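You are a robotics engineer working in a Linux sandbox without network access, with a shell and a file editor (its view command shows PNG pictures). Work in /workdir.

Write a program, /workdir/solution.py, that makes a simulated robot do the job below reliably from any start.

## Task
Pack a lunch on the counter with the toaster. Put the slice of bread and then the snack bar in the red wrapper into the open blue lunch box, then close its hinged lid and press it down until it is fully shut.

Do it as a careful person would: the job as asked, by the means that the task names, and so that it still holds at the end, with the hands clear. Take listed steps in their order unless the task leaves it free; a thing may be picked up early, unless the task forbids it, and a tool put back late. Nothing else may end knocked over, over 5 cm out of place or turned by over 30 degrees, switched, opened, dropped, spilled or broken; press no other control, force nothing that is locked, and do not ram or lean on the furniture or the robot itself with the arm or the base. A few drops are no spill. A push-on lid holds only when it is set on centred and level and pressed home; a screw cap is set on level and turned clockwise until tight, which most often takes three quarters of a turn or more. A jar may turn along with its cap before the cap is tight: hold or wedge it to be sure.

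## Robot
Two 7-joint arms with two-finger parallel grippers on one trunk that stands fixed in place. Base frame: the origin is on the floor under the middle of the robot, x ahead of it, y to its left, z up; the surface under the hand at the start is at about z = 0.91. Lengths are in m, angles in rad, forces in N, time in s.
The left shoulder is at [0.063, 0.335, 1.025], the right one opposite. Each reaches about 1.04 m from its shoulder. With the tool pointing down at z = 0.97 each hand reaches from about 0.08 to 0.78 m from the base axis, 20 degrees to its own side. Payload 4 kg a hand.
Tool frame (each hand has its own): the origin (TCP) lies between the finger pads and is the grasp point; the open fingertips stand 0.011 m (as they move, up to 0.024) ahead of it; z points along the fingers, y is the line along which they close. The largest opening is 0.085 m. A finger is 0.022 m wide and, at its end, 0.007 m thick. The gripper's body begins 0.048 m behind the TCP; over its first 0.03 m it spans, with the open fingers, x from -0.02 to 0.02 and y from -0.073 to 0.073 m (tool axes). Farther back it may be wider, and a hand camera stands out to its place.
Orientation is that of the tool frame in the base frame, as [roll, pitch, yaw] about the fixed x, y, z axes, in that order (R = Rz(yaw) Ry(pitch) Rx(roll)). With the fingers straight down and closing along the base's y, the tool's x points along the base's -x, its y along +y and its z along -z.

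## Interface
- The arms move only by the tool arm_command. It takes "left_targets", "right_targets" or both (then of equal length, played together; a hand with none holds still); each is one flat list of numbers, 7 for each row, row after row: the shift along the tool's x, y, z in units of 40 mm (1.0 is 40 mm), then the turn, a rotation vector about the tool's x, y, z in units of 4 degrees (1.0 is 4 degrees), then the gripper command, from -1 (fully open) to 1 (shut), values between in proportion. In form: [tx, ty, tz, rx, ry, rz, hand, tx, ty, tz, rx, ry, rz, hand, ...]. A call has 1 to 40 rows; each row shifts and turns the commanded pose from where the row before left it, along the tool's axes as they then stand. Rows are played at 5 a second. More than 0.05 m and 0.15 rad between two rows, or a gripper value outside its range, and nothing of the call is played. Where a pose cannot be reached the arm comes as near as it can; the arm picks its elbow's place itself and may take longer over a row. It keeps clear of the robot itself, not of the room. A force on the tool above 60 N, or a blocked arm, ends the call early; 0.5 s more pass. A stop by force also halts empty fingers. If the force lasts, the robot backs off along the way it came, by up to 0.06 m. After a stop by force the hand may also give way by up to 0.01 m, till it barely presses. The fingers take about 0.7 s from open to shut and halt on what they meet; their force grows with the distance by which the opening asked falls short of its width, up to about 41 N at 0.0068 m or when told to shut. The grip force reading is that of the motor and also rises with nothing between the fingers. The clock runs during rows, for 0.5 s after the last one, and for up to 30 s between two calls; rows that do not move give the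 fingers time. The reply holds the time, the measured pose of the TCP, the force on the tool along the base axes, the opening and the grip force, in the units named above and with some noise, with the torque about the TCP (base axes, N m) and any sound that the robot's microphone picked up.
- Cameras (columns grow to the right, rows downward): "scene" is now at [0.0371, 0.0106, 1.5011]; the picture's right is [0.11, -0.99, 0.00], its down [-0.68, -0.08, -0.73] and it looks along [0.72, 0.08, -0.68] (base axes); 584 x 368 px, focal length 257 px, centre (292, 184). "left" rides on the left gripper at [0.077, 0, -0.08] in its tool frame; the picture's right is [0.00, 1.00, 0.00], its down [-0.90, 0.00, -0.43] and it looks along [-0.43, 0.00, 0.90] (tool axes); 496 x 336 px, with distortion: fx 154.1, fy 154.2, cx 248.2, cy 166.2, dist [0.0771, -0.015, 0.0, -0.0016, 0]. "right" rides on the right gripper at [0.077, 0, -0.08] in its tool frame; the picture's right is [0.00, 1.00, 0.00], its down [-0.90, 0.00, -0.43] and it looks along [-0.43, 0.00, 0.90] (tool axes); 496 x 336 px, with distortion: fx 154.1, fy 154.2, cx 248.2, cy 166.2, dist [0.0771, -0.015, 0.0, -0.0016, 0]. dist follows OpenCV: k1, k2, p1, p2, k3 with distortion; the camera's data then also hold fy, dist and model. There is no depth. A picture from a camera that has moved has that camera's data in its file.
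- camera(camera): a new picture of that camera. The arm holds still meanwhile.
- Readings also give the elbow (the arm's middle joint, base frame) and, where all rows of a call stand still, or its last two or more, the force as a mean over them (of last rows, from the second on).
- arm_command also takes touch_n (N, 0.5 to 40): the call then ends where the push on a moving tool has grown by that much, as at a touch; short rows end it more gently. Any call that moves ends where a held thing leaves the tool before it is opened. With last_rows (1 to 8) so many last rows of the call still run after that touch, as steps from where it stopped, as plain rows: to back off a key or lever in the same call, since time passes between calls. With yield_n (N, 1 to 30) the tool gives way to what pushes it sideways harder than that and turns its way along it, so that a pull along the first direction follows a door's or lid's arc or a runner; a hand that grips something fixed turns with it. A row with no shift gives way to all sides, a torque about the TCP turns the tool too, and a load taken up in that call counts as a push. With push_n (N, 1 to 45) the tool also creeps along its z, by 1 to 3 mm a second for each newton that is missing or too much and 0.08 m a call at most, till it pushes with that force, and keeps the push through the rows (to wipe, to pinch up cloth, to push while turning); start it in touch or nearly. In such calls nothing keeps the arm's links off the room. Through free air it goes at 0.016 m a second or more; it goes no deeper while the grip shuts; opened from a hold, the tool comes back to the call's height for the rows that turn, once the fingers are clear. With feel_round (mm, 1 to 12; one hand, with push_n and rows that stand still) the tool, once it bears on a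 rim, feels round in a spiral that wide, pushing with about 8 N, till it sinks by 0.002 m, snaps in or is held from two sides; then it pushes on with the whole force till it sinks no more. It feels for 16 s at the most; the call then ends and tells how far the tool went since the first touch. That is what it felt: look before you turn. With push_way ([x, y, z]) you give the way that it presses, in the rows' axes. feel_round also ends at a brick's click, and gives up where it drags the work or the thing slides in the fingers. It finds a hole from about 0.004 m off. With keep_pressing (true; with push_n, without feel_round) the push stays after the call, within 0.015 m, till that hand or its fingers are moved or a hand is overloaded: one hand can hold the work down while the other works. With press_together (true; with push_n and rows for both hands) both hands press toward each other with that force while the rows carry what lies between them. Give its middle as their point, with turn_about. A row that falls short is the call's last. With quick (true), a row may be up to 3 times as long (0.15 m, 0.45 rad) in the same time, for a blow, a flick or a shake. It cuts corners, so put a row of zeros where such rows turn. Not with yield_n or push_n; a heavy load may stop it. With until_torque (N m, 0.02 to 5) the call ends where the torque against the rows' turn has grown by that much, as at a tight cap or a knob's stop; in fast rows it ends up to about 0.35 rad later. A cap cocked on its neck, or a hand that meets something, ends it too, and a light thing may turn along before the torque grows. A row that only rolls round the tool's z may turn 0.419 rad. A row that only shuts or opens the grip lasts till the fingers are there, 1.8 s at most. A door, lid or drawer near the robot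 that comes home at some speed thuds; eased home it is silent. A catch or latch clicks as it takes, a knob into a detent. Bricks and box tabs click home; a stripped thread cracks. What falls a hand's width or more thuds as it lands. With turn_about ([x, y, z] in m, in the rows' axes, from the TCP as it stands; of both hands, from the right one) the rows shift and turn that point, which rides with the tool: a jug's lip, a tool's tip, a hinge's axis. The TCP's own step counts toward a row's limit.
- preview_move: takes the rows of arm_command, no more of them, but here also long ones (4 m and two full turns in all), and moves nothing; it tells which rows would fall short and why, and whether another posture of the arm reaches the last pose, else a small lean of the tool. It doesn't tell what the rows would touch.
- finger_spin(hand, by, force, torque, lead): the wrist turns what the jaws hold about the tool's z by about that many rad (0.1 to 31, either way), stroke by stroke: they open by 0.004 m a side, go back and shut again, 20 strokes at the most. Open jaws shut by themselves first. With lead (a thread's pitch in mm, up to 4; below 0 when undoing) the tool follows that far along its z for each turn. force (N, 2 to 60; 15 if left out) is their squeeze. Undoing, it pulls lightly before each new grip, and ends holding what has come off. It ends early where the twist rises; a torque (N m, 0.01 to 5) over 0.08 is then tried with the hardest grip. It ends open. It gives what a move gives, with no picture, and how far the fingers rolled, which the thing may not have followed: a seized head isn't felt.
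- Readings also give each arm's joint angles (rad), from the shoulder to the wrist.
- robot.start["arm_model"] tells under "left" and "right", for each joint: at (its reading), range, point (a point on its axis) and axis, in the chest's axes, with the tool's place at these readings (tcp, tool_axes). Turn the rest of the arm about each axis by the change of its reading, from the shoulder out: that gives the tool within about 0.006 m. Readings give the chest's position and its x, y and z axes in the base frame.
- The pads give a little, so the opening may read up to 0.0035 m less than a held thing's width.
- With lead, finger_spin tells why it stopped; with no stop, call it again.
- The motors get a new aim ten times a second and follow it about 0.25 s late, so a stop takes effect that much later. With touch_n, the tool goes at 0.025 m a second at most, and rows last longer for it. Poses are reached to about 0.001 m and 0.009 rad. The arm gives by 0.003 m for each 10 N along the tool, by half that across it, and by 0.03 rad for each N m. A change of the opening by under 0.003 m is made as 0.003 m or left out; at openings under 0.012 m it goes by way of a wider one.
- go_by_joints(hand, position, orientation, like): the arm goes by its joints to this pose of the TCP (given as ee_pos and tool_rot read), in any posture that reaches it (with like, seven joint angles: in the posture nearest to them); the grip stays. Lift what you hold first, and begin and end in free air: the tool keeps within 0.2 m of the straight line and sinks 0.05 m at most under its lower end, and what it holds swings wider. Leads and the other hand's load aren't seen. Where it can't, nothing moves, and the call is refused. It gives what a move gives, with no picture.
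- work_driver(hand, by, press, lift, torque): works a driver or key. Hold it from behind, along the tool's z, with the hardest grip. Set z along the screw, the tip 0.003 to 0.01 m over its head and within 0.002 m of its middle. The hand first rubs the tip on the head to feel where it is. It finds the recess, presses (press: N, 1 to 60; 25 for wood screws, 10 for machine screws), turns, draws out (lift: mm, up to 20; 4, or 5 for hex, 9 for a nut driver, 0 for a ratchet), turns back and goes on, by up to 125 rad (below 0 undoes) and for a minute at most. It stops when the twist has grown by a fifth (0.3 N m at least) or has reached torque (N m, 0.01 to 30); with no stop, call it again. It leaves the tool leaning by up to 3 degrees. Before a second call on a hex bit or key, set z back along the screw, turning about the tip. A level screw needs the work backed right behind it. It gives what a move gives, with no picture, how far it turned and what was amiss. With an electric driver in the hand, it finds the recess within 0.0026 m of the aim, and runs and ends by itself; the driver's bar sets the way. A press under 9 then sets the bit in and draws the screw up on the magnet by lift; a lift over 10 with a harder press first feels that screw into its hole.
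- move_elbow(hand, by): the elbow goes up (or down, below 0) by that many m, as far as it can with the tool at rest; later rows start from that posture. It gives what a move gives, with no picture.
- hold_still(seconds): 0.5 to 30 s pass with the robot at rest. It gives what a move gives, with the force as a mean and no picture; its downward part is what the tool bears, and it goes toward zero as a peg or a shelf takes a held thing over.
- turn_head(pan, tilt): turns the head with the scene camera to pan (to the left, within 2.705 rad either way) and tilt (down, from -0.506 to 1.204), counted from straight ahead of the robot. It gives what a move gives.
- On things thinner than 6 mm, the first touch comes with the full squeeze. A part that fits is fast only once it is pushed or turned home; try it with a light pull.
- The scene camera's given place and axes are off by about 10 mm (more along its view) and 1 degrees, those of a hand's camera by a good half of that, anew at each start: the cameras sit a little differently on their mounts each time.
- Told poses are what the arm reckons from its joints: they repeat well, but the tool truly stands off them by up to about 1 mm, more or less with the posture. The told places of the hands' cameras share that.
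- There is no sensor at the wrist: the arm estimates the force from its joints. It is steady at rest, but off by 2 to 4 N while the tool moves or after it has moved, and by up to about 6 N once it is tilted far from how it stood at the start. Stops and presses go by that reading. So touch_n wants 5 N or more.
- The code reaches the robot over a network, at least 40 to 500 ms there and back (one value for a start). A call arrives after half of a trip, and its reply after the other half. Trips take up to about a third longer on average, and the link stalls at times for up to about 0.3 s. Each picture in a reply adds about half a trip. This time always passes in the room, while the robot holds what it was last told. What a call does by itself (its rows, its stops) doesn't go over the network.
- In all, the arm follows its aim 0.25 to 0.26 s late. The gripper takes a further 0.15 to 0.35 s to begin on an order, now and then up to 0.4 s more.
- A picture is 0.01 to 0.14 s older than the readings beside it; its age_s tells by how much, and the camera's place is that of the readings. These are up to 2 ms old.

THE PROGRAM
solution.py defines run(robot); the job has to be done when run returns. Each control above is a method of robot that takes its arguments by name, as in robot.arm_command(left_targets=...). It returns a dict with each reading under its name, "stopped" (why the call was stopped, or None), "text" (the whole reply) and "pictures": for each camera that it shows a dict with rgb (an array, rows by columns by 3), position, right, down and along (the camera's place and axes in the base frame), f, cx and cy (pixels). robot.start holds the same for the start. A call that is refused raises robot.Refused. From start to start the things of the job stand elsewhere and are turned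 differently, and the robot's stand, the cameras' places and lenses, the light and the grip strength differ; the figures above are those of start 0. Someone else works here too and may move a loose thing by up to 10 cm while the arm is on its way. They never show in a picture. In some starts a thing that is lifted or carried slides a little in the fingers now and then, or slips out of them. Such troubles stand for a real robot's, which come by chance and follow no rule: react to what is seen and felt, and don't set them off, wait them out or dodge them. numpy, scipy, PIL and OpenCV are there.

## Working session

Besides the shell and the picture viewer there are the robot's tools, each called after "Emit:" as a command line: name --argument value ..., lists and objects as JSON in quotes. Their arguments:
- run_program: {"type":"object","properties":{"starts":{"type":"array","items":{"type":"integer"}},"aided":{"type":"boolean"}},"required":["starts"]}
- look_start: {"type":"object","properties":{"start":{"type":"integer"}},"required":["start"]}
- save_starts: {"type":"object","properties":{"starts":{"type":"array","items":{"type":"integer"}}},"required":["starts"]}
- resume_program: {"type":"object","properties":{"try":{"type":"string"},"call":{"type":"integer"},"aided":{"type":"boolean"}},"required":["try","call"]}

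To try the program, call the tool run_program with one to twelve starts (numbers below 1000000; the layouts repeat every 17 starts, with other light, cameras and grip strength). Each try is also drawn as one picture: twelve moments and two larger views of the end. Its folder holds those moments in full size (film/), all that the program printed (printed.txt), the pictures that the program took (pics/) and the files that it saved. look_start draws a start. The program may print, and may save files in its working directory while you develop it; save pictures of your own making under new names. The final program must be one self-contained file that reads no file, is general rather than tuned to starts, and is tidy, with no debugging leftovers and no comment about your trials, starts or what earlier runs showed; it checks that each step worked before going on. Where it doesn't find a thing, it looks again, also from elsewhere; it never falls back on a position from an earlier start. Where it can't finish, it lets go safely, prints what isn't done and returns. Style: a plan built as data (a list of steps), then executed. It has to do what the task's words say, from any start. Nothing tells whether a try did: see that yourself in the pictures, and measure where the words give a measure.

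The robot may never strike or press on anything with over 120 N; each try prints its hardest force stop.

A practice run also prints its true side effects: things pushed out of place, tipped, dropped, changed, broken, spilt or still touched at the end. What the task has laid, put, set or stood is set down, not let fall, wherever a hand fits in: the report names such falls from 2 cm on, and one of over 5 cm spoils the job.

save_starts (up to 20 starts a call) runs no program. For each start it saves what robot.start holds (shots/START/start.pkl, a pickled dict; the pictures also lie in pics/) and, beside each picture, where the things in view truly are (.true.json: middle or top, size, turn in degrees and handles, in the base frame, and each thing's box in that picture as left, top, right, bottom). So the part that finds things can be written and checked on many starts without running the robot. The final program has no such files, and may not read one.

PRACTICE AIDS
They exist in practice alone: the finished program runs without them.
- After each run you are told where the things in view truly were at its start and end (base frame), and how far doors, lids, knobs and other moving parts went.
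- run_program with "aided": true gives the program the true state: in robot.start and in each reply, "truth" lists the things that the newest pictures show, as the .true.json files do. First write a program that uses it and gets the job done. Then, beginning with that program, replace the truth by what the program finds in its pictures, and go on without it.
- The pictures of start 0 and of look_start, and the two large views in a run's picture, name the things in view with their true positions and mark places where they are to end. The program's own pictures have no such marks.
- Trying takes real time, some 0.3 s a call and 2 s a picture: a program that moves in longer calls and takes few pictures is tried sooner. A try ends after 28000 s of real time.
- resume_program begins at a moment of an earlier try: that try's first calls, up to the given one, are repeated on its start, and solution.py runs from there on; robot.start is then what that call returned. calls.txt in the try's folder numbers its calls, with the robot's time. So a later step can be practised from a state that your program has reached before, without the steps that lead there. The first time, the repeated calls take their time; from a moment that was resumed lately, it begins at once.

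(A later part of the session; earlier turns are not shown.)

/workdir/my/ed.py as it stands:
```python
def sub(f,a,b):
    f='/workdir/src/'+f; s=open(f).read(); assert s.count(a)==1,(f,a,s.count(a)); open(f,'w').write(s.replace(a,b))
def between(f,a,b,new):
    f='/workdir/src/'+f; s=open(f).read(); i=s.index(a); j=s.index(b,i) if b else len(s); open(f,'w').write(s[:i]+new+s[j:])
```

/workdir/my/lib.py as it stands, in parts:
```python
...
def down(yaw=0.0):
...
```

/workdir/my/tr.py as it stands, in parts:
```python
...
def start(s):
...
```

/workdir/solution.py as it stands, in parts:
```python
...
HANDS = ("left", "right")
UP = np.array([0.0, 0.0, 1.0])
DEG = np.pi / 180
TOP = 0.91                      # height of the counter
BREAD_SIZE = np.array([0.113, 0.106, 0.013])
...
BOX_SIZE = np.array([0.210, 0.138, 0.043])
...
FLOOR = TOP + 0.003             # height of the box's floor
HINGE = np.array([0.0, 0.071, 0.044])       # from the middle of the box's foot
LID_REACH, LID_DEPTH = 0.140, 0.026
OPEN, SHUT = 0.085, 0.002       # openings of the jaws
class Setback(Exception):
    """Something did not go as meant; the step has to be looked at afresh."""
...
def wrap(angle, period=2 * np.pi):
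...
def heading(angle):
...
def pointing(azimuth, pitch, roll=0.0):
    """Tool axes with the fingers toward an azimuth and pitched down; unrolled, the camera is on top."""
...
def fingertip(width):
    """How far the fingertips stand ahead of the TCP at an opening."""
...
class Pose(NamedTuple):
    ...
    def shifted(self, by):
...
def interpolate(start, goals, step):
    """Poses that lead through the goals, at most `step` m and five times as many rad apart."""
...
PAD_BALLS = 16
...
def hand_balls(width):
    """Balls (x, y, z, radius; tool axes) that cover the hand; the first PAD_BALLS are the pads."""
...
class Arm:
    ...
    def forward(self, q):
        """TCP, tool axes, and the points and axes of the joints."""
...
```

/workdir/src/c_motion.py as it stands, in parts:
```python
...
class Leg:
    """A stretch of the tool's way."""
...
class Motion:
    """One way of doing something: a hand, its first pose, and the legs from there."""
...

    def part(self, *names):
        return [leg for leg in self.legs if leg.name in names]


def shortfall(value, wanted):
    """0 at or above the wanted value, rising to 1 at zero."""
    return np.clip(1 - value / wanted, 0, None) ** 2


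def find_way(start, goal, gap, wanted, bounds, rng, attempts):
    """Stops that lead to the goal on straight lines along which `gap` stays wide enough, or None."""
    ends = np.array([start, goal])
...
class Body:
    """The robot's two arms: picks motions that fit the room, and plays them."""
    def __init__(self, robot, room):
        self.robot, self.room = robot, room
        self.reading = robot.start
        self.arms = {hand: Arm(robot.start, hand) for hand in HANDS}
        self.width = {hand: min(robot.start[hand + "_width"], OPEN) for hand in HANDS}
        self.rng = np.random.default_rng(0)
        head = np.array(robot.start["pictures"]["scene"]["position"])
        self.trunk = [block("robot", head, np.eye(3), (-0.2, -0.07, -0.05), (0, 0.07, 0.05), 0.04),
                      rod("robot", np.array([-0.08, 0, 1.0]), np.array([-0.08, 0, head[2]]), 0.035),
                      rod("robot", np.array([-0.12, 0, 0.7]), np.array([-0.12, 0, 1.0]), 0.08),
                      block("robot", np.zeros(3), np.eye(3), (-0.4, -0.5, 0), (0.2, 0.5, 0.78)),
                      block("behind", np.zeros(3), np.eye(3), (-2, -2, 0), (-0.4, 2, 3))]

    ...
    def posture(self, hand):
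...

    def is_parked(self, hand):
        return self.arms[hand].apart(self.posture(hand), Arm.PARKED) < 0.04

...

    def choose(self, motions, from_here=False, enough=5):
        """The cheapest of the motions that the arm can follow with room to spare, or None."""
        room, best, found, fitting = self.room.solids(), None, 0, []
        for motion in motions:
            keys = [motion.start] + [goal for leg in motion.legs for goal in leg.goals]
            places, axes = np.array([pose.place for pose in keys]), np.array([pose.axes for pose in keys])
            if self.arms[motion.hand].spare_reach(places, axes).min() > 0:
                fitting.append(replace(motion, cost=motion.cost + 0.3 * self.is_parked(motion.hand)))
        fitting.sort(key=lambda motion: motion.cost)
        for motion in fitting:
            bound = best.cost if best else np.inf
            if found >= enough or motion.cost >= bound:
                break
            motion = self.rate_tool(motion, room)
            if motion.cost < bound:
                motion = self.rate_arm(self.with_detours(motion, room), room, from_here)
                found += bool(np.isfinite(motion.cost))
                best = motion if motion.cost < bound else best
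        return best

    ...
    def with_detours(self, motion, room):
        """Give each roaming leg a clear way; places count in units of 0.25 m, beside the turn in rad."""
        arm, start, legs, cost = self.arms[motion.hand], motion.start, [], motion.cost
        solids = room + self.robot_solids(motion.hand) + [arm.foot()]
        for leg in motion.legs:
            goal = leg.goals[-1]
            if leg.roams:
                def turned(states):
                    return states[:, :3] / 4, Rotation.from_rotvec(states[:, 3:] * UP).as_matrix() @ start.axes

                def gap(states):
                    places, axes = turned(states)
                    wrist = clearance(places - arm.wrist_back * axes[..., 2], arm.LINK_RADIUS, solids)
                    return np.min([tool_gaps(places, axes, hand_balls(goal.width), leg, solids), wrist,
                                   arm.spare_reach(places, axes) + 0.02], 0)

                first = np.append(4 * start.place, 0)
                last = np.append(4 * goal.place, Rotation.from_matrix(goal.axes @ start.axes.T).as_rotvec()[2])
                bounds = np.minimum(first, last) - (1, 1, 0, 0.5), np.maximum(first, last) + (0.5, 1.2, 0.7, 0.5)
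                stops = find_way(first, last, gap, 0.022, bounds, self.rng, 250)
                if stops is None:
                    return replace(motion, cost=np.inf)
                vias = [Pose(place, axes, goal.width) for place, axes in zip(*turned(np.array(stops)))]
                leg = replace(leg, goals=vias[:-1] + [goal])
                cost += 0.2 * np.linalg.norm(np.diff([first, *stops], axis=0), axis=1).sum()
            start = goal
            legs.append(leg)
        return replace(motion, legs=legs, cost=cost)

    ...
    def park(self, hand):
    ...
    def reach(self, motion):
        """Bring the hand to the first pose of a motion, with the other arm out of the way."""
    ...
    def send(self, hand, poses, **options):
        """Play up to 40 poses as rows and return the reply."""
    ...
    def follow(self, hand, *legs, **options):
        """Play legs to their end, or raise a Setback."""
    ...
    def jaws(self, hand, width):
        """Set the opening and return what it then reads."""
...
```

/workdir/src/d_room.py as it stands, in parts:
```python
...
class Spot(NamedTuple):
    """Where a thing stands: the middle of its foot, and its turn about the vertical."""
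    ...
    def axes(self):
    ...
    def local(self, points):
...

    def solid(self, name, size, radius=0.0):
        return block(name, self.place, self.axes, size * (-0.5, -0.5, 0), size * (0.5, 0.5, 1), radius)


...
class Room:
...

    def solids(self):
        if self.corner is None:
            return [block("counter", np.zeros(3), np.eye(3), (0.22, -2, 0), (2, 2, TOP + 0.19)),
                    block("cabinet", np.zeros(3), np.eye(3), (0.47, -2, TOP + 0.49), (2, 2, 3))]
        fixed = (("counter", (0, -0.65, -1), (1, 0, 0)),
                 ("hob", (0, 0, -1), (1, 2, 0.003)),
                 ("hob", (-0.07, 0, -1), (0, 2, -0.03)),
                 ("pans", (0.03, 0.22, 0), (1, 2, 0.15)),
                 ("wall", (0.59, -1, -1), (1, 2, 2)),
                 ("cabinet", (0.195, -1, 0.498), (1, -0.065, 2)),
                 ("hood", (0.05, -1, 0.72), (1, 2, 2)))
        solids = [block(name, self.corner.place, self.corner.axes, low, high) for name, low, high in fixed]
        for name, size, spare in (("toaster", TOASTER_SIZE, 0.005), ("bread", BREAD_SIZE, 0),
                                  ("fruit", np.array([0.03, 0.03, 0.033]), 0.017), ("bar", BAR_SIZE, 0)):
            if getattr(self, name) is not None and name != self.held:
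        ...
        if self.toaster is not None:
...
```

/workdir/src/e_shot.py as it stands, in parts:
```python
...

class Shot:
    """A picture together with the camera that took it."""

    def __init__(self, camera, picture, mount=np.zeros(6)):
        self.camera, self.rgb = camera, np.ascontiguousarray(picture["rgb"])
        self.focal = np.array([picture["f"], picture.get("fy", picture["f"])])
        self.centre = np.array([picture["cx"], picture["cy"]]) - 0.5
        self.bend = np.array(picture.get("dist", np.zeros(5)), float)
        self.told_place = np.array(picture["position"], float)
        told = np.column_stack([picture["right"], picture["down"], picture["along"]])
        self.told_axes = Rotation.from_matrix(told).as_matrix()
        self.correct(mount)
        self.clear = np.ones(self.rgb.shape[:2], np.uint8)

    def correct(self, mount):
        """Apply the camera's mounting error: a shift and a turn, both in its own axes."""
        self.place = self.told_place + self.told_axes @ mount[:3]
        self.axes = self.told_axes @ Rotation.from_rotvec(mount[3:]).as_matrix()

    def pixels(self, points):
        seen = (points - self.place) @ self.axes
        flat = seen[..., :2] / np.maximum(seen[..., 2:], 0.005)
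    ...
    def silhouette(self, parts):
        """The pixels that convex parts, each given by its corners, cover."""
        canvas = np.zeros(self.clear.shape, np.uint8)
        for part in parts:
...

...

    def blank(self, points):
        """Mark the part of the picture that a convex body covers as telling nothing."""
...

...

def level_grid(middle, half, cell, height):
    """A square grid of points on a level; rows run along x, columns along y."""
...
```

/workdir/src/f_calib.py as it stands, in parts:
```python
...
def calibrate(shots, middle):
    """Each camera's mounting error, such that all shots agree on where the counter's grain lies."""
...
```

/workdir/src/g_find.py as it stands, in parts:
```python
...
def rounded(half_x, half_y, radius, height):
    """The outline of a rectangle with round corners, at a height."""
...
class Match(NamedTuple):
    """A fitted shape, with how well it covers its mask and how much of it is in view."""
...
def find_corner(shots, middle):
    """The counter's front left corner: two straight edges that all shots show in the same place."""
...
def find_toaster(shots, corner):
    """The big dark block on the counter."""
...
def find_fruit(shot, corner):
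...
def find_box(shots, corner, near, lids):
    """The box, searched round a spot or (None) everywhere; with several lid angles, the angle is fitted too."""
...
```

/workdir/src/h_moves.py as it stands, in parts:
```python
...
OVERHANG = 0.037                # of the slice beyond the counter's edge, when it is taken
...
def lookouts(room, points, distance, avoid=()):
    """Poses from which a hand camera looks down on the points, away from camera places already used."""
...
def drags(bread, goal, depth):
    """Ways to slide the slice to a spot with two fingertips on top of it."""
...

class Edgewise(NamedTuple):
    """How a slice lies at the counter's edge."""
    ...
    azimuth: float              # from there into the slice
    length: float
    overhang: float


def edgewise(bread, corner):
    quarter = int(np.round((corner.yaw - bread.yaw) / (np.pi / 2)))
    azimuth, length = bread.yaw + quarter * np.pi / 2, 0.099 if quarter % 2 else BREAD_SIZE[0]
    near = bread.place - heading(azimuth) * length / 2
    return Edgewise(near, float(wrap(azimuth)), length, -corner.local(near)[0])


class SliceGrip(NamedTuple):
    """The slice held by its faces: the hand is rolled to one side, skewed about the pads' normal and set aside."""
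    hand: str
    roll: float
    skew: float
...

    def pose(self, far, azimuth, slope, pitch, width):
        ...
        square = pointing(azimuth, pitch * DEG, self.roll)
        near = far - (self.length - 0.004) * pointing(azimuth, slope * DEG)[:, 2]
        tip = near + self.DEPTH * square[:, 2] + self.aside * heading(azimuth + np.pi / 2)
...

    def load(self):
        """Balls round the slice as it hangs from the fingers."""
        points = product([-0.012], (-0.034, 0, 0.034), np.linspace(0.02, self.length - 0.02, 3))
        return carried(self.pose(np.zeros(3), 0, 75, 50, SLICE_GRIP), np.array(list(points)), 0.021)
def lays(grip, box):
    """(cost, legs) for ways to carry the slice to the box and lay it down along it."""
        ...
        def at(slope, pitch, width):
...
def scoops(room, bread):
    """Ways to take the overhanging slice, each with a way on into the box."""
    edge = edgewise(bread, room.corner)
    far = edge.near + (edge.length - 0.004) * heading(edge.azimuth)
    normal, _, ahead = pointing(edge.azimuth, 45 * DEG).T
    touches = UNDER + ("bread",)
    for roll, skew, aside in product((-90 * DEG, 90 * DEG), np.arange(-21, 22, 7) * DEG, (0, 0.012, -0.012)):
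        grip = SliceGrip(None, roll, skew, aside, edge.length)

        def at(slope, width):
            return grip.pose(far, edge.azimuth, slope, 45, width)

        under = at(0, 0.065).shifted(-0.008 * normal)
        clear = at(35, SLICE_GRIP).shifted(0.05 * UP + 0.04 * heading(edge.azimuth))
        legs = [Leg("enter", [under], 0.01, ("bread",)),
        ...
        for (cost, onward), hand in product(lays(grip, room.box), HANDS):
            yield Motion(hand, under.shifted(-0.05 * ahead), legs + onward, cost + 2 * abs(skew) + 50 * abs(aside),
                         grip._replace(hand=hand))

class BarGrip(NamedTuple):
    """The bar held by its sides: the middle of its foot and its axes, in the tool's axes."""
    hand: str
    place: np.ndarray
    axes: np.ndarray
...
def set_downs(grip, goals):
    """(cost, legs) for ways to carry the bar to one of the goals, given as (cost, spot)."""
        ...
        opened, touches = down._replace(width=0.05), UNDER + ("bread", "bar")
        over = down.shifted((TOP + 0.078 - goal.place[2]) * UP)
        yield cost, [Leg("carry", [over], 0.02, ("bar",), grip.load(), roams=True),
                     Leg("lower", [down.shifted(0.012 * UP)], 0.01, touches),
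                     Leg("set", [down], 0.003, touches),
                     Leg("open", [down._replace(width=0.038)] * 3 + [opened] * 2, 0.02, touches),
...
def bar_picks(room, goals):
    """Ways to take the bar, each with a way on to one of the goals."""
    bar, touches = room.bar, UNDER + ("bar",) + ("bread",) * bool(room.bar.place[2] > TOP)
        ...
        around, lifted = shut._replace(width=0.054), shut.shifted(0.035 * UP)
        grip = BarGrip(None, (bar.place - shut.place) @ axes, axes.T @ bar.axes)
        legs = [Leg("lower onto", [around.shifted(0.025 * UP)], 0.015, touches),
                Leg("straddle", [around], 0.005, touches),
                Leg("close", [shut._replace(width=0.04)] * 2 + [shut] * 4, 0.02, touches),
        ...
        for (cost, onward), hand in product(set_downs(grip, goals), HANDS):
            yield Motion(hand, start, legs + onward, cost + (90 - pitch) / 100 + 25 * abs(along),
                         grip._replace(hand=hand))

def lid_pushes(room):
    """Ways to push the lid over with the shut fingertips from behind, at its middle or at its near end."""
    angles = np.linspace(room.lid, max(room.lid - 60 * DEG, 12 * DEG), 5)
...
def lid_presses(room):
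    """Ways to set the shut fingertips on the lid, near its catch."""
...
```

```bash
cd /workdir/my; python3 - <<'EOF'
from ed import *
# shots carry their screens
between('e_shot.py','class Shot:','    def correct(','''class Shot:
    """A picture, the camera that took it, and the convex bodies (screens) that may have hidden things."""

    def __init__(self, camera, picture, screens):
        self.camera, self.rgb, self.screens = camera, np.ascontiguousarray(picture["rgb"]), screens
        self.focal = np.array([picture["f"], picture.get("fy", picture["f"])])
        self.centre = np.array([picture["cx"], picture["cy"]]) - 0.5
        self.bend = np.array(picture.get("dist", np.zeros(5)), float)
        self.told_place = np.array(picture["position"], float)
        told = np.column_stack([picture["right"], picture["down"], picture["along"]])
        self.told_axes = Rotation.from_matrix(told).as_matrix()
        self.correct(np.zeros(6))

    def settle(self, mount):
        """Take the final mounting error, and mark the pixels that are clear of the screens."""
        self.correct(mount)
        ahead = [screen for screen in self.screens if ((screen - self.place) @ self.axes[:, 2]).max() > 0.03]
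        self.clear = 1 - self.silhouette(ahead)
        return self

''')
sub('e_shot.py','canvas = np.zeros(self.clear.shape, np.uint8)','canvas = np.zeros(self.rgb.shape[:2], np.uint8)')
between('e_shot.py','    def blank(self','def level_grid','''
def cubes(middles, halves):
    return middles[:, None] + np.array(list(product((-1, 1), repeat=3))) * np.reshape(halves, (-1, 1, 3))


def hand_screens(pose, parts):
    """Convex bodies along the fingers and round the palm, then along the hand's body and camera."""
    balls = hand_balls(pose.width)
    corners = cubes(balls[:, :3], (balls[:, 3:] * 0.8 + 0.002).repeat(3, 1))
    screens = [corners[i + side:i + 8:2] for i, side in product(range(0, PAD_BALLS + 12, 4), (0, 1))]
    screens.append(cubes(np.array([[0, 0, -0.058]]), (0.022, 0.06, 0.015)))
    if parts == "all":
        screens += [corners[-13:-5], corners[-5:]]
    return [pose.place + screen.reshape(-1, 3) @ pose.axes.T for screen in screens]


def link_screens(joints):
    places = np.vstack([np.linspace(joints[a], joints[b], 8) for a, b in ((1, 3), (3, 5))])
    corners = cubes(places, [0.055] * 3)
    return [corners[i:i + 2].reshape(-1, 3) for i in range(len(corners) - 1)]


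''')
sub('e_shot.py','''def hand_screens(pose, parts):
    """Convex bodies along the fingers and round the palm, then along the hand's body and camera."""''','''def hand_screens(pose, whole):
    """Convex bodies along the fingers and round the palm, and for the whole hand its body and camera."""''')
sub('e_shot.py','if parts == "all":','if whole:')
# lengthwise only
between('h_moves.py','class Edgewise','class SliceGrip','''def edgewise(bread, corner):
    """The middle of the slice's end that faces the robot, and the azimuth from there into the slice."""
    azimuth = corner.yaw + wrap(bread.yaw - corner.yaw, np.pi)
    return bread.place - heading(azimuth) * BREAD_SIZE[0] / 2, azimuth


''')
sub('h_moves.py','''    length: float
    DEPTH = 0.026
''','''    DEPTH, SPAN = 0.026, BREAD_SIZE[0] - 0.004
''')
sub('h_moves.py','(self.length - 0.004) * pointing','self.SPAN * pointing')
sub('h_moves.py','np.linspace(0.02, self.length - 0.02, 3)','np.linspace(0.02, self.SPAN - 0.016, 3)')
sub('h_moves.py','''    edge = edgewise(bread, room.corner)
    far = edge.near + (edge.length - 0.004) * heading(edge.azimuth)
    normal, _, ahead = pointing(edge.azimuth, 45 * DEG).T
''','''    near, azimuth = edgewise(bread, room.corner)
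    far = near + SliceGrip.SPAN * heading(azimuth)
    normal, _, ahead = pointing(azimuth, 45 * DEG).T
''')
sub('h_moves.py','SliceGrip(None, roll, skew, aside, edge.length)','SliceGrip(roll, skew, aside)')
sub('h_moves.py','grip.pose(far, edge.azimuth, slope, 45, width)','grip.pose(far, azimuth, slope, 45, width)')
sub('h_moves.py','0.04 * heading(edge.azimuth)','0.04 * heading(azimuth)')
sub('h_moves.py','''    hand: str
    roll: float''','''    roll: float''')
sub('h_moves.py','''    hand: str
    place: np.ndarray''','''    place: np.ndarray''')
sub('h_moves.py','''cost + 2 * abs(skew) + 50 * abs(aside),
                         grip._replace(hand=hand))''','''cost + 2 * abs(skew) + 50 * abs(aside), grip)''')
sub('h_moves.py','BarGrip(None, (bar.place','BarGrip((bar.place')
sub('h_moves.py','''25 * abs(along),
                         grip._replace(hand=hand))''','''25 * abs(along), grip)''')
sub('h_moves.py','''        over = down.shifted((TOP + 0.078 - goal.place[2]) * UP)''','''        over = down.shifted((TOP + 0.07 - goal.place[2]) * UP)''')
sub('h_moves.py','Leg("lower", [down.shifted(0.012 * UP)], 0.01, touches),\n                     Leg("set"','Leg("lower", [down.shifted(0.012 * UP)], 0.01, touches, grip.load()),\n                     Leg("set"')
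sub('c_motion.py','''    def part(self, *names):
        return [leg for leg in self.legs if leg.name in names]
''','''    def part(self, *names):
        return [leg for leg in self.legs if leg.name in names]

    def moved(self, old, new, names=None):
        """The motion with the named legs (or all) taken along from one spot to another."""
        def along(pose):
            return Pose(new.at(old.local(pose.place)), new.axes @ old.axes.T @ pose.axes, pose.width)

        return replace(self, legs=[replace(leg, goals=[along(goal) for goal in leg.goals])
                                   if names is None or leg.name in names else leg for leg in self.legs])
''')
sub('c_motion.py','def choose(self, motions, from_here=False, enough=5):','def choose(self, motions, from_here=False, patience=8):')
sub('c_motion.py','room, best, found, fitting = self','room, best, tried, fitting = self')
sub('c_motion.py','if found >= enough or motion.cost >= bound:','if motion.cost >= bound or best and tried >= patience:')
sub('c_motion.py','''                found += bool(np.isfinite(motion.cost))
                best = motion if motion.cost < bound else best''','''                best, tried = motion if motion.cost < bound else best, tried + 1''')
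sub('c_motion.py','0.022, bounds, self.rng, 250)','0.022, bounds, self.rng, 160)')
sub('d_room.py','''    def solid(self, name, size, radius=0.0):''','''    def differs(self, other, shift, turn, period=2 * np.pi):
        return np.linalg.norm((self.place - other.place)[:2]) > shift or abs(wrap(self.yaw - other.yaw, period)) > turn

    def solid(self, name, size, radius=0.0):''')
sub('d_room.py','''    def solids(self):
''','''    def in_box(self, name):
        spot = getattr(self, name)
        return (spot is not None and self.box is not None and name != self.held
                and (np.abs(self.box.local(spot.place)[:2]) < BOX_SIZE[:2] / 2).all())

    def put(self, name, spot):
        """Note where a thing is; what lies in the box goes along with it."""
        for content in [thing for thing in ("bread", "bar") if name == "box" and self.in_box(thing)]:
            old = getattr(self, content)
            setattr(self, content, Spot(spot.at(self.box.local(old.place)), old.yaw + spot.yaw - self.box.yaw))
        setattr(self, name, spot)

    def solids(self):
''')
EOF
cat > ../src/i_eyes.py <<'EOF'


# ---------------------------------------------------------------- looking

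SURVEY = (("right", (0.45, -0.22), 70, -90), ("right", (0.40, -0.10), 75, 0), ("scene", None, None, None),
          ("left", (0.47, 0.05), 70, 90), ("left", (0.40, 0.0), 75, 0), ("left", (0.47, -0.05), 70, -90))
AHEAD = np.array([0.55, -0.1])
SURE = {"box": 0.8, "bread": 0.72, "bar": 0.75}     # overlaps from which a fit is believed
OUTLINES = {"box": rounded(0.09, 0.055, 0.01, 0.02), "bread": rounded(0.05, 0.045, 0.01, 0.013),
            "bar": rounded(0.06, 0.017, 0.005, 0.02)}


class Eyes:
    """Takes pictures and keeps the room up to date with them."""

    def __init__(self, robot, body, room):
        self.robot, self.body, self.room = robot, body, room
        self.mounts = None
        self.first_shots = [self.shot(camera, picture) for camera, picture in robot.start["pictures"].items()]

    def shot(self, camera, picture=None):
        body, screens = self.body, []
        for hand in HANDS:
            screens += hand_screens(body.pose(hand), hand != camera)
            if hand != camera:
                screens += link_screens(body.arms[hand].forward(body.posture(hand)[None])[2][0])
        if self.room.held:
            pose, balls = body.pose(body.carrying.hand), body.carrying.grip.load()
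            screens.append(pose.place + cubes(balls[:, :3], balls[:, 3:].repeat(3, 1)).reshape(-1, 3) @ pose.axes.T)
        shot = Shot(camera, picture or self.robot.camera(camera=camera)["pictures"][camera], screens)
        return shot.settle(self.mounts[camera]) if self.mounts else shot

    def survey(self):
        """Look over the counter from high up, calibrate the cameras on it, and find what stands there."""
        body, room, shots = self.body, self.room, []
        for camera, place, pitch, roll in SURVEY:
            if camera == "scene":
                body.park("right")
            else:
                pose = Pose(np.array([*place, TOP + 0.27]), pointing(0, pitch * DEG, roll * DEG), OPEN)
                body.reach(body.insist([Motion(camera, pose, [])], "look over the counter"))
            shots.append(self.shot(camera))
        every = self.first_shots + shots
        mounts, agreeing, total = calibrate(every, AHEAD)
        if agreeing < max(150, 0.5 * total):
            raise Setback("the pictures do not agree on the counter")
        for shot in every:
            shot.settle(mounts[shot.camera])
        corner = find_corner(every, AHEAD)
        toaster = find_toaster(every, corner)
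        if toaster.overlap < 0.25:
            raise Setback("the toaster was not seen")
        self.mounts, room.corner, room.toaster = mounts, corner, toaster.spot
        self.update("box", shots)
        for name in ("bread", "bar", "fruit"):
            self.update(name, shots)

    def match(self, name, shots, lids):
        room = self.room
        if name == "box":
            near = room.box and find_box(shots, room.corner, room.box, lids)
            if near and near.overlap >= SURE[name]:
                return near
            return find_box(shots, room.corner, None, lids)
        find, inner_rise = (find_bread, FLOOR - TOP) if name == "bread" else (find_bar, FLOOR - TOP + BREAD_SIZE[2])
        matches = []
        for shot in shots:
            match = find(shot, room.corner)
            if match.spot and replace(room, **{name: match.spot}).in_box(name):
                match = find(shot, room.corner, inner_rise)
            matches.append(match)
        return max(matches, key=lambda match: match.overlap * min(match.in_view, 0.9))

    def update(self, name, shots, exact=True, lids=None):
        """Look for a thing in shots and tell whether it was seen; unless exact, only a clear move is noted."""
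        room, known = self.room, getattr(self.room, name)
        if name == "fruit":
            places = [spot.place for spot in (find_fruit(shot, room.corner) for shot in shots) if spot]
            match = Match(Spot(np.median(places, 0), 0.0), 1, 1) if places else Match()
        else:
            match = self.match(name, shots, lids or [room.lid])
        if match.overlap < SURE.get(name, 1) or match.in_view < (0.4 if exact else 0.8):
            return False
        if exact or known is None or match.spot.differs(known, 0.018, 15 * DEG, np.pi):
            room.put(name, match.spot)
        if lids:
            room.lid = float(np.clip(match.lid, 0, 110 * DEG))
        return True

    def glance(self, hand, name, exact=True):
        """Look from where the hand is; tell whether the named thing was seen, and note what else has moved."""
        shots, room = [self.shot(hand), self.shot("scene")], self.room
        for other in ("box", "bread", "bar", "fruit"):
            if other not in (name, room.held) and (other == "box" or not room.in_box(other)):
                self.update(other, shots, exact=False)
        return self.update(name, shots if name == "box" else shots[:1], exact)

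    def views(self, points, distance, count):
        """Shots of some points, each from another place."""
        used = []
        for _ in range(count):
            motion = self.body.choose(lookouts(self.room, points, distance, used))
            if motion:
                self.body.reach(motion)
                shot = self.shot(motion.hand)
                used.append(shot.place)
                yield shot

    def inspect(self, name, lids=None):
        """Go and look closely at where a thing should be; if it is nowhere near, forget its place."""
        for shot in self.views(getattr(self.room, name).at(OUTLINES[name]), 0.2 if name == "box" else 0.14, 3):
            if self.update(name, [shot] + [self.shot("scene")] * (name == "box"), lids=lids):
                return
        setattr(self.room, name, None)
        raise Setback(f"the {name} is not where it was expected")

    def search(self, name):
        """Look for a thing all over the counter, first with the arms out of the way, then from each side."""
        lids = [self.room.lid, 2 * DEG, 105 * DEG] if name == "box" else None
        for hand in HANDS:
            self.body.park(hand)
        shots = [self.shot("scene")]
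        for x, y in ((0.15, -0.15), (0.15, -0.45), (0.35, -0.15), (0.15, 0.1), (0.3, -0.3)):
            if self.update(name, shots, lids=lids):
                break
            shots = list(self.views(self.room.corner.at(OUTLINES["box"] + (x, y, 0)), 0.27, 1)) or shots
        else:
            if not self.update(name, shots, lids=lids):
                raise Setback(f"the {name} was not found")
        self.inspect(name, lids)
EOF
cat > ../src/j_job.py <<'EOF'


# ---------------------------------------------------------------- the job

PRESSES = (14, 26, 42)          # N, tried in turn until the catch takes


class Job:
    """The actions of the plan, and the tests that tell which of them is due."""

    def __init__(self, robot):
        self.room = Room()
        self.body = Body(robot, self.room)
        self.eyes = Eyes(robot, self.body, self.room)
        self.awkward = False        # the slice overhangs, but cannot be taken where it lies
        self.depth = 0.0025         # how far the fingertips sink into the slice to drag it
        self.shut = self.finished = False

    # -- tests

    def knows(self, name):
        return getattr(self.room, name) is not None or self.room.held == name

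    def has(self, name):
        return self.room.held == name or self.room.in_box(name)

    def bread_overhangs(self):
        if self.has("bread"):
            return True
        near, azimuth = edgewise(self.room.bread, self.room.corner)
        return (not self.awkward and abs(-self.room.corner.local(near)[0] - OVERHANG) < 0.008
                and abs(azimuth - self.room.corner.yaw) < 20 * DEG)

    def lies_within(self, name):
        """Whether a thing lies in the box with all its corners inside the walls."""
        return self.room.in_box(name) and (
            np.abs(self.room.box.local(getattr(self.room, name).at(OUTLINES[name]))[:, :2]) < (0.1, 0.064)).all()

    # -- shared parts

    def approach(self, name, ways, purpose, tied=None):
        """Go to where a motion begins and look again there; return the motion once nothing has moved."""
        body, room, inspected = self.body, self.room, None
        for _ in range(5):
            planned, motion = replace(room), body.insist(ways(), purpose)
            body.reach(motion)
            seen = self.eyes.glance(motion.hand, name, exact=name != "box")
            old, new = getattr(planned, name), getattr(room, name)
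            if not seen and (inspected is None or inspected.differs(new, 0.01, 8 * DEG)):
                self.eyes.inspect(name)
                inspected = getattr(room, name)
            elif not room.changed_since(planned):
                return motion.moved(old, Spot(new.place, old.yaw + wrap(new.yaw - old.yaw, np.pi)), tied)
        raise Setback(f"the {name} does not stay where it is")

    def make_sure(self, hand, name):
        """A last look before the fingers close in."""
        planned = replace(self.room)
        self.eyes.update(name, [self.eyes.shot(hand)], exact=False)
        if self.room.changed_since(planned):
            raise Setback(f"the {name} was moved")

    def deliver(self, ways):
        """Carry what is held over the box, wherever that is by then, and return the motion to go on with."""
        body, room, arrived = self.body, self.room, False
        for _ in range(8):
            planned, hand = replace(room), body.carrying.hand
            self.eyes.glance(hand, "box", exact=False)
            if room.changed_since(planned) or not body.carrying.legs:
                grip, arrived = body.carrying.grip, False
                motions = (Motion(hand, body.pose(hand), legs, cost, grip) for cost, legs in ways(grip))
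                body.carrying = body.insist(motions, f"bring the {room.held} into the box", from_here=True)
            if arrived:
                return body.carrying
            body.follow(hand, *body.carrying.part("carry"))
            arrived = True
        raise Setback("the box does not stay where it is")

    def take(self, name, motion, *legs):
        """Play the legs that lift a thing, and see that it no longer lies where it lay."""
        self.body.carrying, self.room.held = motion, name
        self.body.follow(motion.hand, *motion.part(*legs))

    def let_go(self, spot):
        name, self.room.held = self.room.held, None
        self.room.put(name, spot)

    # -- the bread

    def edge_spots(self):
        """(cost, spot) for places at the counter's edge to slide the slice to, the nearest first."""
        corner, bread = self.room.corner, self.room.bread
        spots = [(2 * abs(slant), Spot(corner.at((BREAD_SIZE[0] / 2 * np.cos(slant) - OVERHANG, y, 0)),
                                       corner.yaw + slant + end))
                 for y, slant, end in product(np.arange(-0.065, -0.52, -0.035), (0, 0.2, -0.2), (0, np.pi))]
        return sorted(((cost + 3 * np.linalg.norm(spot.place - bread.place) + 0.5 * abs(wrap(spot.yaw - bread.yaw)),
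                        spot) for cost, spot in spots if abs(wrap(spot.yaw - bread.yaw)) < 110 * DEG),
                      key=lambda option: option[0])

    def drags_to_edge(self):
        """Drags to the spot that is best both to slide the slice to and to take it from."""
        body, room, options = self.body, self.room, []
        for cost, spot in self.edge_spots():
            if any(not spot.differs(other, 0.05, 1) for _, other in options):
                continue
            drag = body.choose(drags(room.bread, spot, self.depth), patience=3)
            scoop = drag and body.choose(scoops(room, spot), patience=3, room=replace(room, bread=spot))
            if scoop:
                options.append((cost + drag.cost + scoop.cost, spot))
            if len(options) == 3:
                break
        return drags(room.bread, min(options, key=lambda option: option[0])[1], self.depth) if options else []

    def drag_bread(self, ways, purpose):
        motion = self.approach("bread", ways, purpose, ("lower", "touch"))
        body, before = self.body, self.room.bread
        body.follow(motion.hand, *motion.part("lower"))
        self.make_sure(motion.hand, "bread")
        body.follow(motion.hand, *motion.part("touch"), touch_n=8)
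        self.room.bread = Spot(np.append(motion.part("drag")[0].goals[-1].place[:2], before.place[2]), before.yaw)
        body.follow(motion.hand, *motion.part("drag", "rise"))
        goal = self.room.bread
        if not self.eyes.glance(motion.hand, "bread"):
            self.eyes.inspect("bread")
        if self.room.bread.differs(goal, 0.012, np.pi):
            self.depth = min(self.depth + 0.001, 0.0045)

    def slide_bread(self):
        self.drag_bread(self.drags_to_edge, "slide the bread to the edge")
        self.awkward = False

    def take_bread(self):
        try:
            motion = self.approach("bread", lambda: scoops(self.room, self.room.bread) if self.bread_overhangs() else [],
                                   "take the bread", ("enter", "lift", "close", "clear"))
        except Setback:
            self.awkward = True
            raise
        self.body.follow(motion.hand, *motion.part("enter", "lift", "close"))
        self.take("bread", motion, "clear")

    def lay_bread(self):
        motion = self.deliver(lambda grip: lays(grip, self.room.box))
        self.body.follow(motion.hand, *motion.part("lower", "slope"))
        self.let_go(Spot(self.room.box.place + (FLOOR - TOP) * UP, self.room.box.yaw))
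        self.body.follow(motion.hand, *motion.part("open", "flatten", "draw", "leave"))
        self.eyes.inspect("bread")

    def ease_bread(self):
        def ways():
            box, bread = self.room.box, self.room.bread
            goal = Spot(box.place, bread.yaw - wrap(bread.yaw - box.yaw, np.pi / 2))
            return drags(bread, goal, self.depth)

        self.drag_bread(ways, "ease the bread flat")

    # -- the bar

    def bar_goals(self):
        box = self.room.box
        x = np.clip(box.local(self.room.bread.place)[0], -0.02, 0.02)
        return [(10 * abs(y) + abs(turn), Spot(box.at((x, y, FLOOR - TOP + BREAD_SIZE[2] + 0.002)), box.yaw + turn))
                for y, turn in product((-0.008, -0.022), (0, 0.25, -0.25))]

    def take_bar(self):
        motion = self.approach("bar", lambda: bar_picks(self.room, self.bar_goals()), "take the bar",
                               ("lower onto", "straddle", "close", "lift"))
        self.body.follow(motion.hand, *motion.part("lower onto"))
        self.make_sure(motion.hand, "bar")
        self.body.follow(motion.hand, *motion.part("straddle"), touch_n=10)
        self.body.follow(motion.hand, *motion.part("close"))
        self.take("bar", motion, "lift")

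    def set_bar(self):
        motion = self.deliver(lambda grip: set_downs(grip, self.bar_goals()))
        body, hand = self.body, motion.hand
        body.follow(hand, *motion.part("lower"))
        body.send(hand, interpolate(body.pose(hand), motion.part("set")[0].goals, 0.003), touch_n=6)
        self.let_go(motion.grip.spot(body.pose(hand)))
        body.jaws(hand, 0.05)
        body.follow(hand, *motion.part("leave"))
        self.eyes.inspect("bar")

    # -- the lid

    def fold_lid(self):
        motion = self.approach("box", lambda: lid_pushes(self.room), "push the lid over")
        self.body.follow(motion.hand, *motion.part("enter", "push"))
        self.room.lid = 3 * DEG
        self.body.follow(motion.hand, *motion.part("leave"))
        self.eyes.inspect("box", [3 * DEG, 105 * DEG, 30 * DEG])

    def press_lid(self):
        motion = self.approach("box", lambda: lid_presses(self.room), "press the lid")
        body, hand = self.body, motion.hand
        body.follow(hand, *motion.part("lower"))
        pose = body.pose(hand)
        for force in PRESSES:
            reply = body.send(hand, [body.pose(hand)] * 15, push_n=force, push_way=(-UP @ pose.axes).tolist())
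            self.shut = "click" in reply["text"] or body.lowest(hand) < TOP + HINGE[2] + LID_DEPTH + 0.003
            if self.shut or reply["stopped"]:
                break
        body.follow(hand, Leg("leave", [pose, motion.start], 0.015))

    def stand_clear(self):
        for hand in HANDS:
            self.body.park(hand)
        self.finished = True

    # -- when things go wrong

    def recover(self):
        """Get the hands back into free air."""
        pass

    def give_up(self):
        pass


class Step(NamedTuple):
    what: str
    act: Callable
    done: Callable
    tries: int = 4


PLAN = [
    Step("look over the counter", lambda job: job.eyes.survey(), lambda job: job.knows("corner"), 2),
    Step("find the lunch box", lambda job: job.eyes.search("box"), lambda job: job.knows("box")),
    Step("find the bread", lambda job: job.eyes.search("bread"), lambda job: job.knows("bread")),
    Step("find the snack bar", lambda job: job.eyes.search("bar"), lambda job: job.knows("bar")),
    Step("slide the bread to the counter's edge", Job.slide_bread, Job.bread_overhangs, 10),
    Step("take the bread", Job.take_bread, lambda job: job.has("bread"), 6),
    Step("lay the bread in the box", Job.lay_bread, lambda job: job.room.in_box("bread"), 6),
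    Step("ease the bread flat", Job.ease_bread, lambda job: job.lies_within("bread")),
    Step("take the snack bar", Job.take_bar, lambda job: job.room.held == "bar" or job.lies_within("bar"), 6),
    Step("set the snack bar in the box", Job.set_bar, lambda job: job.lies_within("bar"), 6),
    Step("fold the lid down", Job.fold_lid, lambda job: job.room.lid < 15 * DEG),
    Step("press the lid shut", Job.press_lid, lambda job: job.shut, 3),
    Step("take the hands away", Job.stand_clear, lambda job: job.finished),
]


def run(robot):
    job, tries = Job(robot), Counter()
    while step := next((step for step in PLAN if not step.done(job)), None):
        if tries[step] == step.tries:
            job.give_up()
            print("Not done:", "; ".join(later.what for later in PLAN[PLAN.index(step):]))
            return
        tries[step] += 1
        try:
            step.act(job)
        except Setback as setback:
            print(f"Setback at '{step.what}': {setback}")
            job.recover()
    print("Done: the bread and the snack bar are in the lunch box, and its lid is shut.")
EOF
python3 - <<'EOF'
from ed import *
sub('c_motion.py','''    def choose(self, motions, from_here=False, patience=8):
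        """The cheapest of the motions that the arm can follow with room to spare, or None."""
        room, best, tried, fitting = self.room.solids(), None, 0, []''','''    def insist(self, motions, purpose, **options):
        motion = self.choose(motions, **options)
        if motion is None:
            raise Setback(f"there is no clear way to {purpose}")
        return motion

    def choose(self, motions, from_here=False, patience=8, room=None):
        """The cheapest of the motions that the arm can follow with room to spare, or None."""
        room, best, tried, fitting = (room or self.room).solids(), None, 0, []''')
sub('c_motion.py','''        self.rng = np.random.default_rng(0)
''','''        self.carrying = None        # the motion that picked up what is held
        self.rng = np.random.default_rng(0)
''')
sub('c_motion.py','''    def is_parked(self, hand):''','''    def lowest(self, hand):
        """The height of the pads' lowest corner."""
        pose = self.pose(hand)
        tips = pose.place + fingertip(pose.width) * pose.axes[:, 2]
        return tips[2] - np.abs(pose.axes[2, :2]) @ (0.011, pose.width / 2 + 0.007)

    def is_parked(self, hand):''')
sub('d_room.py','''    def put(self, name, spot):''','''    def changed_since(self, earlier):
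        """Whether a loose thing is further from its earlier spot than a motion can simply follow."""
        pairs = [(getattr(self, name), getattr(earlier, name)) for name in ("box", "bread", "bar", "fruit")]
        return any(now and (then is None or now.differs(then, 0.007, 6 * DEG, np.pi)) for now, then in pairs)

    def put(self, name, spot):''')
sub('h_moves.py','''    def load(self):
        points = np.array([(x, 0, 0.0105)''','''    def spot(self, pose):
        along = pose.axes @ self.axes[:, 0]
        return Spot(pose.place + pose.axes @ self.place, np.arctan2(along[1], along[0]))

    def load(self):
        points = np.array([(x, 0, 0.0105)''')
EOF
cat > dbg.py <<'EOF'


# ---- development only
import pickle as _pk, time as _tm
_LOG=[]; _T={}; _OUT=[]
_NAMES={'box':'lunch box','bread':'slice of bread','bar':'snack bar','fruit':'lime'}
def _say(*a): _OUT.append(' '.join(str(x) for x in a))
class _Proxy:
    def __init__(s,r): s.r=r; s.start=r.start; s.Refused=r.Refused; s.clock=0; s.n=0; s.note(r.start)
    def note(s,rep):
        s.clock=rep.get('clock',s.clock)
        for t in rep.get('truth') or []:
            o=_T.get(t['name']); _T[t['name']]=t
    def __getattr__(s,k):
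        def f(**kw):
            s.n+=1; rep=getattr(s.r,k)(**kw); s.note(rep)
            heard=[l for l in rep['text'].split('\n') if 'heard' in l]
            if rep.get('stopped') or heard: _say(f'  #{s.n} t{s.clock:.0f} {k} stop={rep.get("stopped")} {heard}')
            if 'push_n' in kw or 'touch_n' in kw:
                h='left' if 'left_targets' in kw else 'right'
                _say(f'  #{s.n}',{a:b for a,b in kw.items() if a.endswith('_n')},np.round(rep[h+'_ee_pos'],4),np.round(rep[h+'_wrist_force'],1))
            return rep
        return f
def _wrap(cls,name,after):
    old=getattr(cls,name)
    def new(self,*a,**k):
        t=_tm.process_time(); r=old(self,*a,**k); after(self,r,_tm.process_time()-t,*a,**k); return r
    setattr(cls,name,new)
def _shot(e,r,dt,*a,**k):
    r.n=e.robot.n; _LOG.append(dict(shot={k:v for k,v in r.__dict__.items()},truth=dict(_T),room={k:(tuple(v) if isinstance(v,Spot) else v) for k,v in e.room.__dict__.items()},poses={h:tuple(e.body.pose(h)) for h in HANDS}))
def _err(name,sp):
    t=_T.get(_NAMES[name])
    if not t or sp is None: return np.round(sp.place,3) if sp else ''
    d=(sp.place-t['centre'])[:2]*1000
    return f"err({d[0]:.0f},{d[1]:.0f}"+(f",{wrap(sp.yaw-t['yaw']*DEG,np.pi)/DEG:.0f}d" if 'yaw' in t and name!='fruit' else f' yaw{sp.yaw/DEG:.0f}')+')'
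def _match(e,m,dt,name,shots,lids):
    _say(f'    see {name} {[getattr(s,"n",0) for s in shots][-2:]} o{m.overlap:.2f} v{m.in_view:.2f} {_err(name,m.spot)}'+(f' lid{m.lid/DEG:.0f}' if len(lids)>1 and m.lid is not None else ''),f'{dt:.0f}s' if dt>3 else '')
def _insist(b,m,dt,ms,purpose,**k):
    z=m.start.axes[:,2]
    if 'look' not in purpose: _say(f'  plan {purpose}: {m.hand[0]} c{m.cost:.1f} az{np.arctan2(z[1],z[0])/DEG:.0f} p{-np.arcsin(z[2])/DEG:.0f}',np.round(m.start.place,3),np.round(m.grip,2) if isinstance(m.grip,SliceGrip) else '',f'{dt:.0f}s')
_wrap(Eyes,'shot',_shot); _wrap(Eyes,'match',_match); _wrap(Body,'insist',_insist)
_run=run
def _act(step):
    def act(job):
        _say(f'#{job.eyes.robot.n} t{job.eyes.robot.clock:.0f} {step.what}')
        try: step.act(job)
        except Setback as e: _say('  SETBACK',e); raise
        finally:
            _say('   truth',*[f"{k}{_T[v]['centre']}{_T[v].get('yaw','')}/{_T[v].get('tilt',_T[v].get('top_z'))}".replace(' ','') for k,v in _NAMES.items() if v in _T and k!='fruit'],'lid',_T.get('lunch box lid',{}).get('now'))
    return step._replace(act=act)
PLAN[:]=[_act(s) for s in PLAN]
def run(robot):
    try: _run(_Proxy(robot))
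    finally:
        open('trace.txt','w').write('\n'.join(_OUT)+'\n'); _pk.dump(_LOG,open('shots.pkl','wb'))
EOF
cat > build.sh <<'EOF'
#!/bin/sh
cd /workdir; cat src/[a-y]_*.py > solution.py; [ "$1" = dev ] && cat my/dbg.py >> solution.py; python3 -c "exec(open('solution.py').read())" && python3 -m pyflakes solution.py 2>/dev/null; wc -l solution.py
EOF
chmod +x build.sh; ./build.sh dev
```

```text
1672 solution.py
```

```bash
cd /workdir; wc -l src/*; tail -5 solution.py
```

```text
  144 src/a_head.py
  115 src/b_arm.py
  289 src/c_motion.py
   85 src/d_room.py
   87 src/e_shot.py
   68 src/f_calib.py
  234 src/g_find.py
  208 src/h_moves.py
  130 src/i_eyes.py
  257 src/j_job.py
 1617 total
PLAN[:]=[_act(s) for s in PLAN]
def run(robot):
    try: _run(_Proxy(robot))
    finally:
        open('trace.txt','w').write('\n'.join(_OUT)+'\n'); _pk.dump(_LOG,open('shots.pkl','wb'))
```

Emit:
run_program --starts '[0]' --aided true

```text
start 0: the program ran to its end; ended at 265 s after 131 calls; force stops 0; side effects: none; picture: runs/019_start0/film.png
truly, at the start (base frame, m): slice of bread middle [0.422, 0.044, 0.917]; lunch box middle [0.712, 0.015, 0.931], turned 180.0 degrees; snack bar middle [0.352, -0.134, 0.921], turned 90.0 degrees; lunch box lid middle [0.711, -0.097, 1.02], turned to 105.0 degrees (shut 0.0, open 105.0); lime middle [0.45, -0.305, 0.933], turned -90.0 degrees; range oven dial middle [0.332, 0.25, 0.857], turned to 0.0 degrees (shut 0.0, open 260.0); toaster browning dial middle [0.571, -0.28, 0.948], turned to 100.0 degrees (shut 0.0, open 250.0); toaster lever middle [0.681, -0.25, 1.036], slid to -0.0 (shut 0.0, open 0.076); range front right knob middle [0.332, 0.354, 0.857], turned to 180.0 degrees (shut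 180.0, open 0.0); toaster middle [0.712, -0.25, 1.005], turned -90.0 degrees
truly, at the end (base frame, m): lunch box middle [0.712, 0.014, 0.931], turned 180.0 degrees; lunch box lid middle [0.712, 0.017, 0.977], turned to -0.0 degrees (shut 0.0, open 105.0); sponge middle [0.41, 0.83, 0.926]; range front left knob middle [0.332, 0.665, 0.857], turned to 180.0 degrees (shut 180.0, open 0.0); saucepan lid middle [0.5, 0.671, 1.035], turned -90.0 degrees; range back left knob middle [0.332, 0.561, 0.857], turned to 180.0 degrees (shut 180.0, open 0.0); saucepan middle [0.5, 0.587, 0.969], turned -90.0 degrees; range back right knob middle [0.332, 0.457, 0.857], turned to 180.0 degrees (shut 180.0, open 0.0)
truly, parts that move: lunch box lid turns from 0 (shut) to 105 (open) degrees: 105 at the start, -0 to 105 on the way, -0 at the end; range oven dial turns from 0 (shut) to 260 (open) degrees: 0 at the start, 0 to 0 on the way, 0 at the end; toaster browning dial turns from 0 (shut) to 250 (open) degrees: 100 at the start, 100 to 100 on the way, 100 at the end; toaster lever slides from 0 (shut) to 76 (open) mm: -0 at the start, -0 to -0 on the way, -0 at the end; range front right knob turns from 180 (shut) to 0 (open) degrees: 180 at the start, 180 to 180 on the way, 180 at the end; range back right knob turns from 180 (shut) to 0 (open) degrees: 180 at the start, 180 to 180 on the way, 180 at the end; range back left knob turns from 180 (shut) to 0 (open) degrees: 180 at the start, 180 to 180 on the way, 180 at the end; range front left knob turns from 180 (shut) to 0 (open) degrees: 180 at the start, 180 to 180 on the way, 180 at the end
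Setback at 'press the lid shut': the move 'leave' ended early: stopped in row 3 (left hand): the held thing left the tool; the commanded pose is now the measured one
Done: the bread and the snack bar are in the lunch box, and its lid is shut.
```

```bash
cd /workdir; cat runs/019_start0/trace.txt
```

```text
#0 t0 look over the counter
    see box [24, 28] o0.94 v1.00 err(2,-2,-1d) 
    see bread [24, 28] o0.96 v1.00 err(2,0 yaw-15) 
    see bar [24, 28] o0.93 v1.00 err(1,0,1d) 
   truth box[0.712,0.015,0.931]180.0/0 bread[0.422,0.044,0.917]/0.923 bar[0.352,-0.134,0.921]90.0/0 lid 105.0
#28 t57 slide the bread to the counter's edge
  plan slide the bread to the edge: l c0.8 az-15 p90 [0.424 0.044 1.013]  0s
    see box [32, 33] o0.88 v0.23 err(-5,3,-2d) 
    see bar [32, 33] o0.93 v1.00 err(0,0,2d) 
    see bread [32] o0.96 v0.50 err(2,1 yaw-14) 
    see bread [35] o0.62 v0.75 err(6,20 yaw-114) 
  #36 {'touch_n': 8} [0.424  0.0452 0.9435] [ 0.5 -0.6  3.3]
    see box [38, 39] o0.00 v0.00  
    see bar [38, 39] o0.93 v1.00 err(0,1,2d) 
    see bread [38] o0.95 v0.53 err(0,1 yaw-1) 
   truth box[0.712,0.015,0.931]180.0/0 bread[0.349,-0.01,0.916]/0.923 bar[0.352,-0.134,0.921]90.0/0 lid 105.0
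#39 t84 take the bread
  plan take the bread: l c2.3 az-1 p45 [ 0.28  -0.008  0.957] [-1.57  0.    0.  ] 2s
    see box [46, 47] o0.33 v1.00 err(6,-2,-2d) 
    see bar [46, 47] o0.94 v0.87 err(0,1,2d) 
    see bread [46] o0.93 v0.80 err(-4,1 yaw-2) 
   truth box[0.712,0.015,0.931]180.0/0 bread[0.383,-0.012,0.963]/1.018 bar[0.352,-0.134,0.921]90.0/0 lid 105.0
#49 t111 lay the bread in the box
    see bar [50, 51] o0.00 v0.00  
    see box [50, 51] o0.27 v1.00 err(76,-66,-26d) 
    see bar [53, 54] o0.92 v1.00 err(1,1,2d) 
    see box [53, 54] o0.96 v0.87 err(4,1,-1d) 
    see bread [60] o0.93 v1.00 err(-0,-1 yaw0) 
   truth box[0.712,0.015,0.932]180.0/0 bread[0.751,0.013,0.921]/0.927 bar[0.352,-0.134,0.921]90.0/0 lid 105.0
#61 t137 take the snack bar
  plan take the bar: l c1.9 az-89 p75 [ 0.353 -0.119  1.018]  2s
    see box [66, 67] o0.91 v0.35 err(5,-0,1d) 
    see bar [66] o0.95 v1.00 err(0,1,-1d) 
    see bar [69] o0.94 v1.00 err(-0,1,-0d) 
  #70 {'touch_n': 10} [ 0.3521 -0.1297  0.9386] [ 0.2 -2.7  2.7]
   truth box[0.712,0.015,0.932]180.0/0 bread[0.751,0.013,0.921]/0.927 bar[0.352,-0.135,0.954]89.0/1 lid 105.0
#72 t157 set the snack bar in the box
    see box [73, 74] o0.00 v0.00  
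    see box [76, 77] o0.95 v0.50 err(5,-2,-1d) 
  #79 {'touch_n': 6} [0.7301 0.0215 0.9579] [-0.8 -2.   2.7]
    see bar [88] o0.81 v1.00 err(3,2,1d) 
   truth box[0.712,0.015,0.932]180.0/0 bread[0.751,0.013,0.921]/0.927 bar[0.736,0.021,0.937]180.0/0 lid 105.0
#89 t184 fold the lid down
  plan push the lid over: l c2.0 az-1 p25 [ 0.56  -0.132  1.084]  1s
    see box [96, 97] o0.00 v0.00  
    see box [103, 104] o0.97 v1.00 err(3,-2,-1d) 
  plan push the lid over: l c2.0 az-1 p25 [ 0.56  -0.132  1.084]  1s
    see box [111, 112] o0.00 v0.00  
    see box [119, 120] o0.93 v1.00 err(1,-3,-0d) lid1 
   truth box[0.712,0.015,0.932]180.0/0 bread[0.751,0.013,0.921]/0.927 bar[0.736,0.022,0.937]179.0/0 lid 2.6
#120 t242 press the lid shut
  plan press the lid: l c0.7 az-60 p66 [0.692 0.097 1.091]  0s
    see box [124, 125] o0.97 v1.00 err(0,0,-0d) 
  #127 t257 arm_command stop=None ['heard: click']
  #127 {'push_n': 14} [0.7088 0.0698 1.0107] [-1.4 -1.  14. ]
  #128 t258 arm_command stop=stopped in row 3 (left hand): the held thing left the tool; the commanded pose is now the measured one []
  SETBACK the move 'leave' ended early: stopped in row 3 (left hand): the held thing left the tool; the commanded pose is now the measured one
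   truth box[0.712,0.014,0.931]180.0/0 bread[0.751,0.012,0.921]/0.927 bar[0.736,0.021,0.937]180.0/0 lid -0.0
#128 t258 take the hands away
   truth box[0.712,0.014,0.931]180.0/0 bread[0.751,0.012,0.921]/0.927 bar[0.736,0.021,0.937]180.0/0 lid -0.0
```

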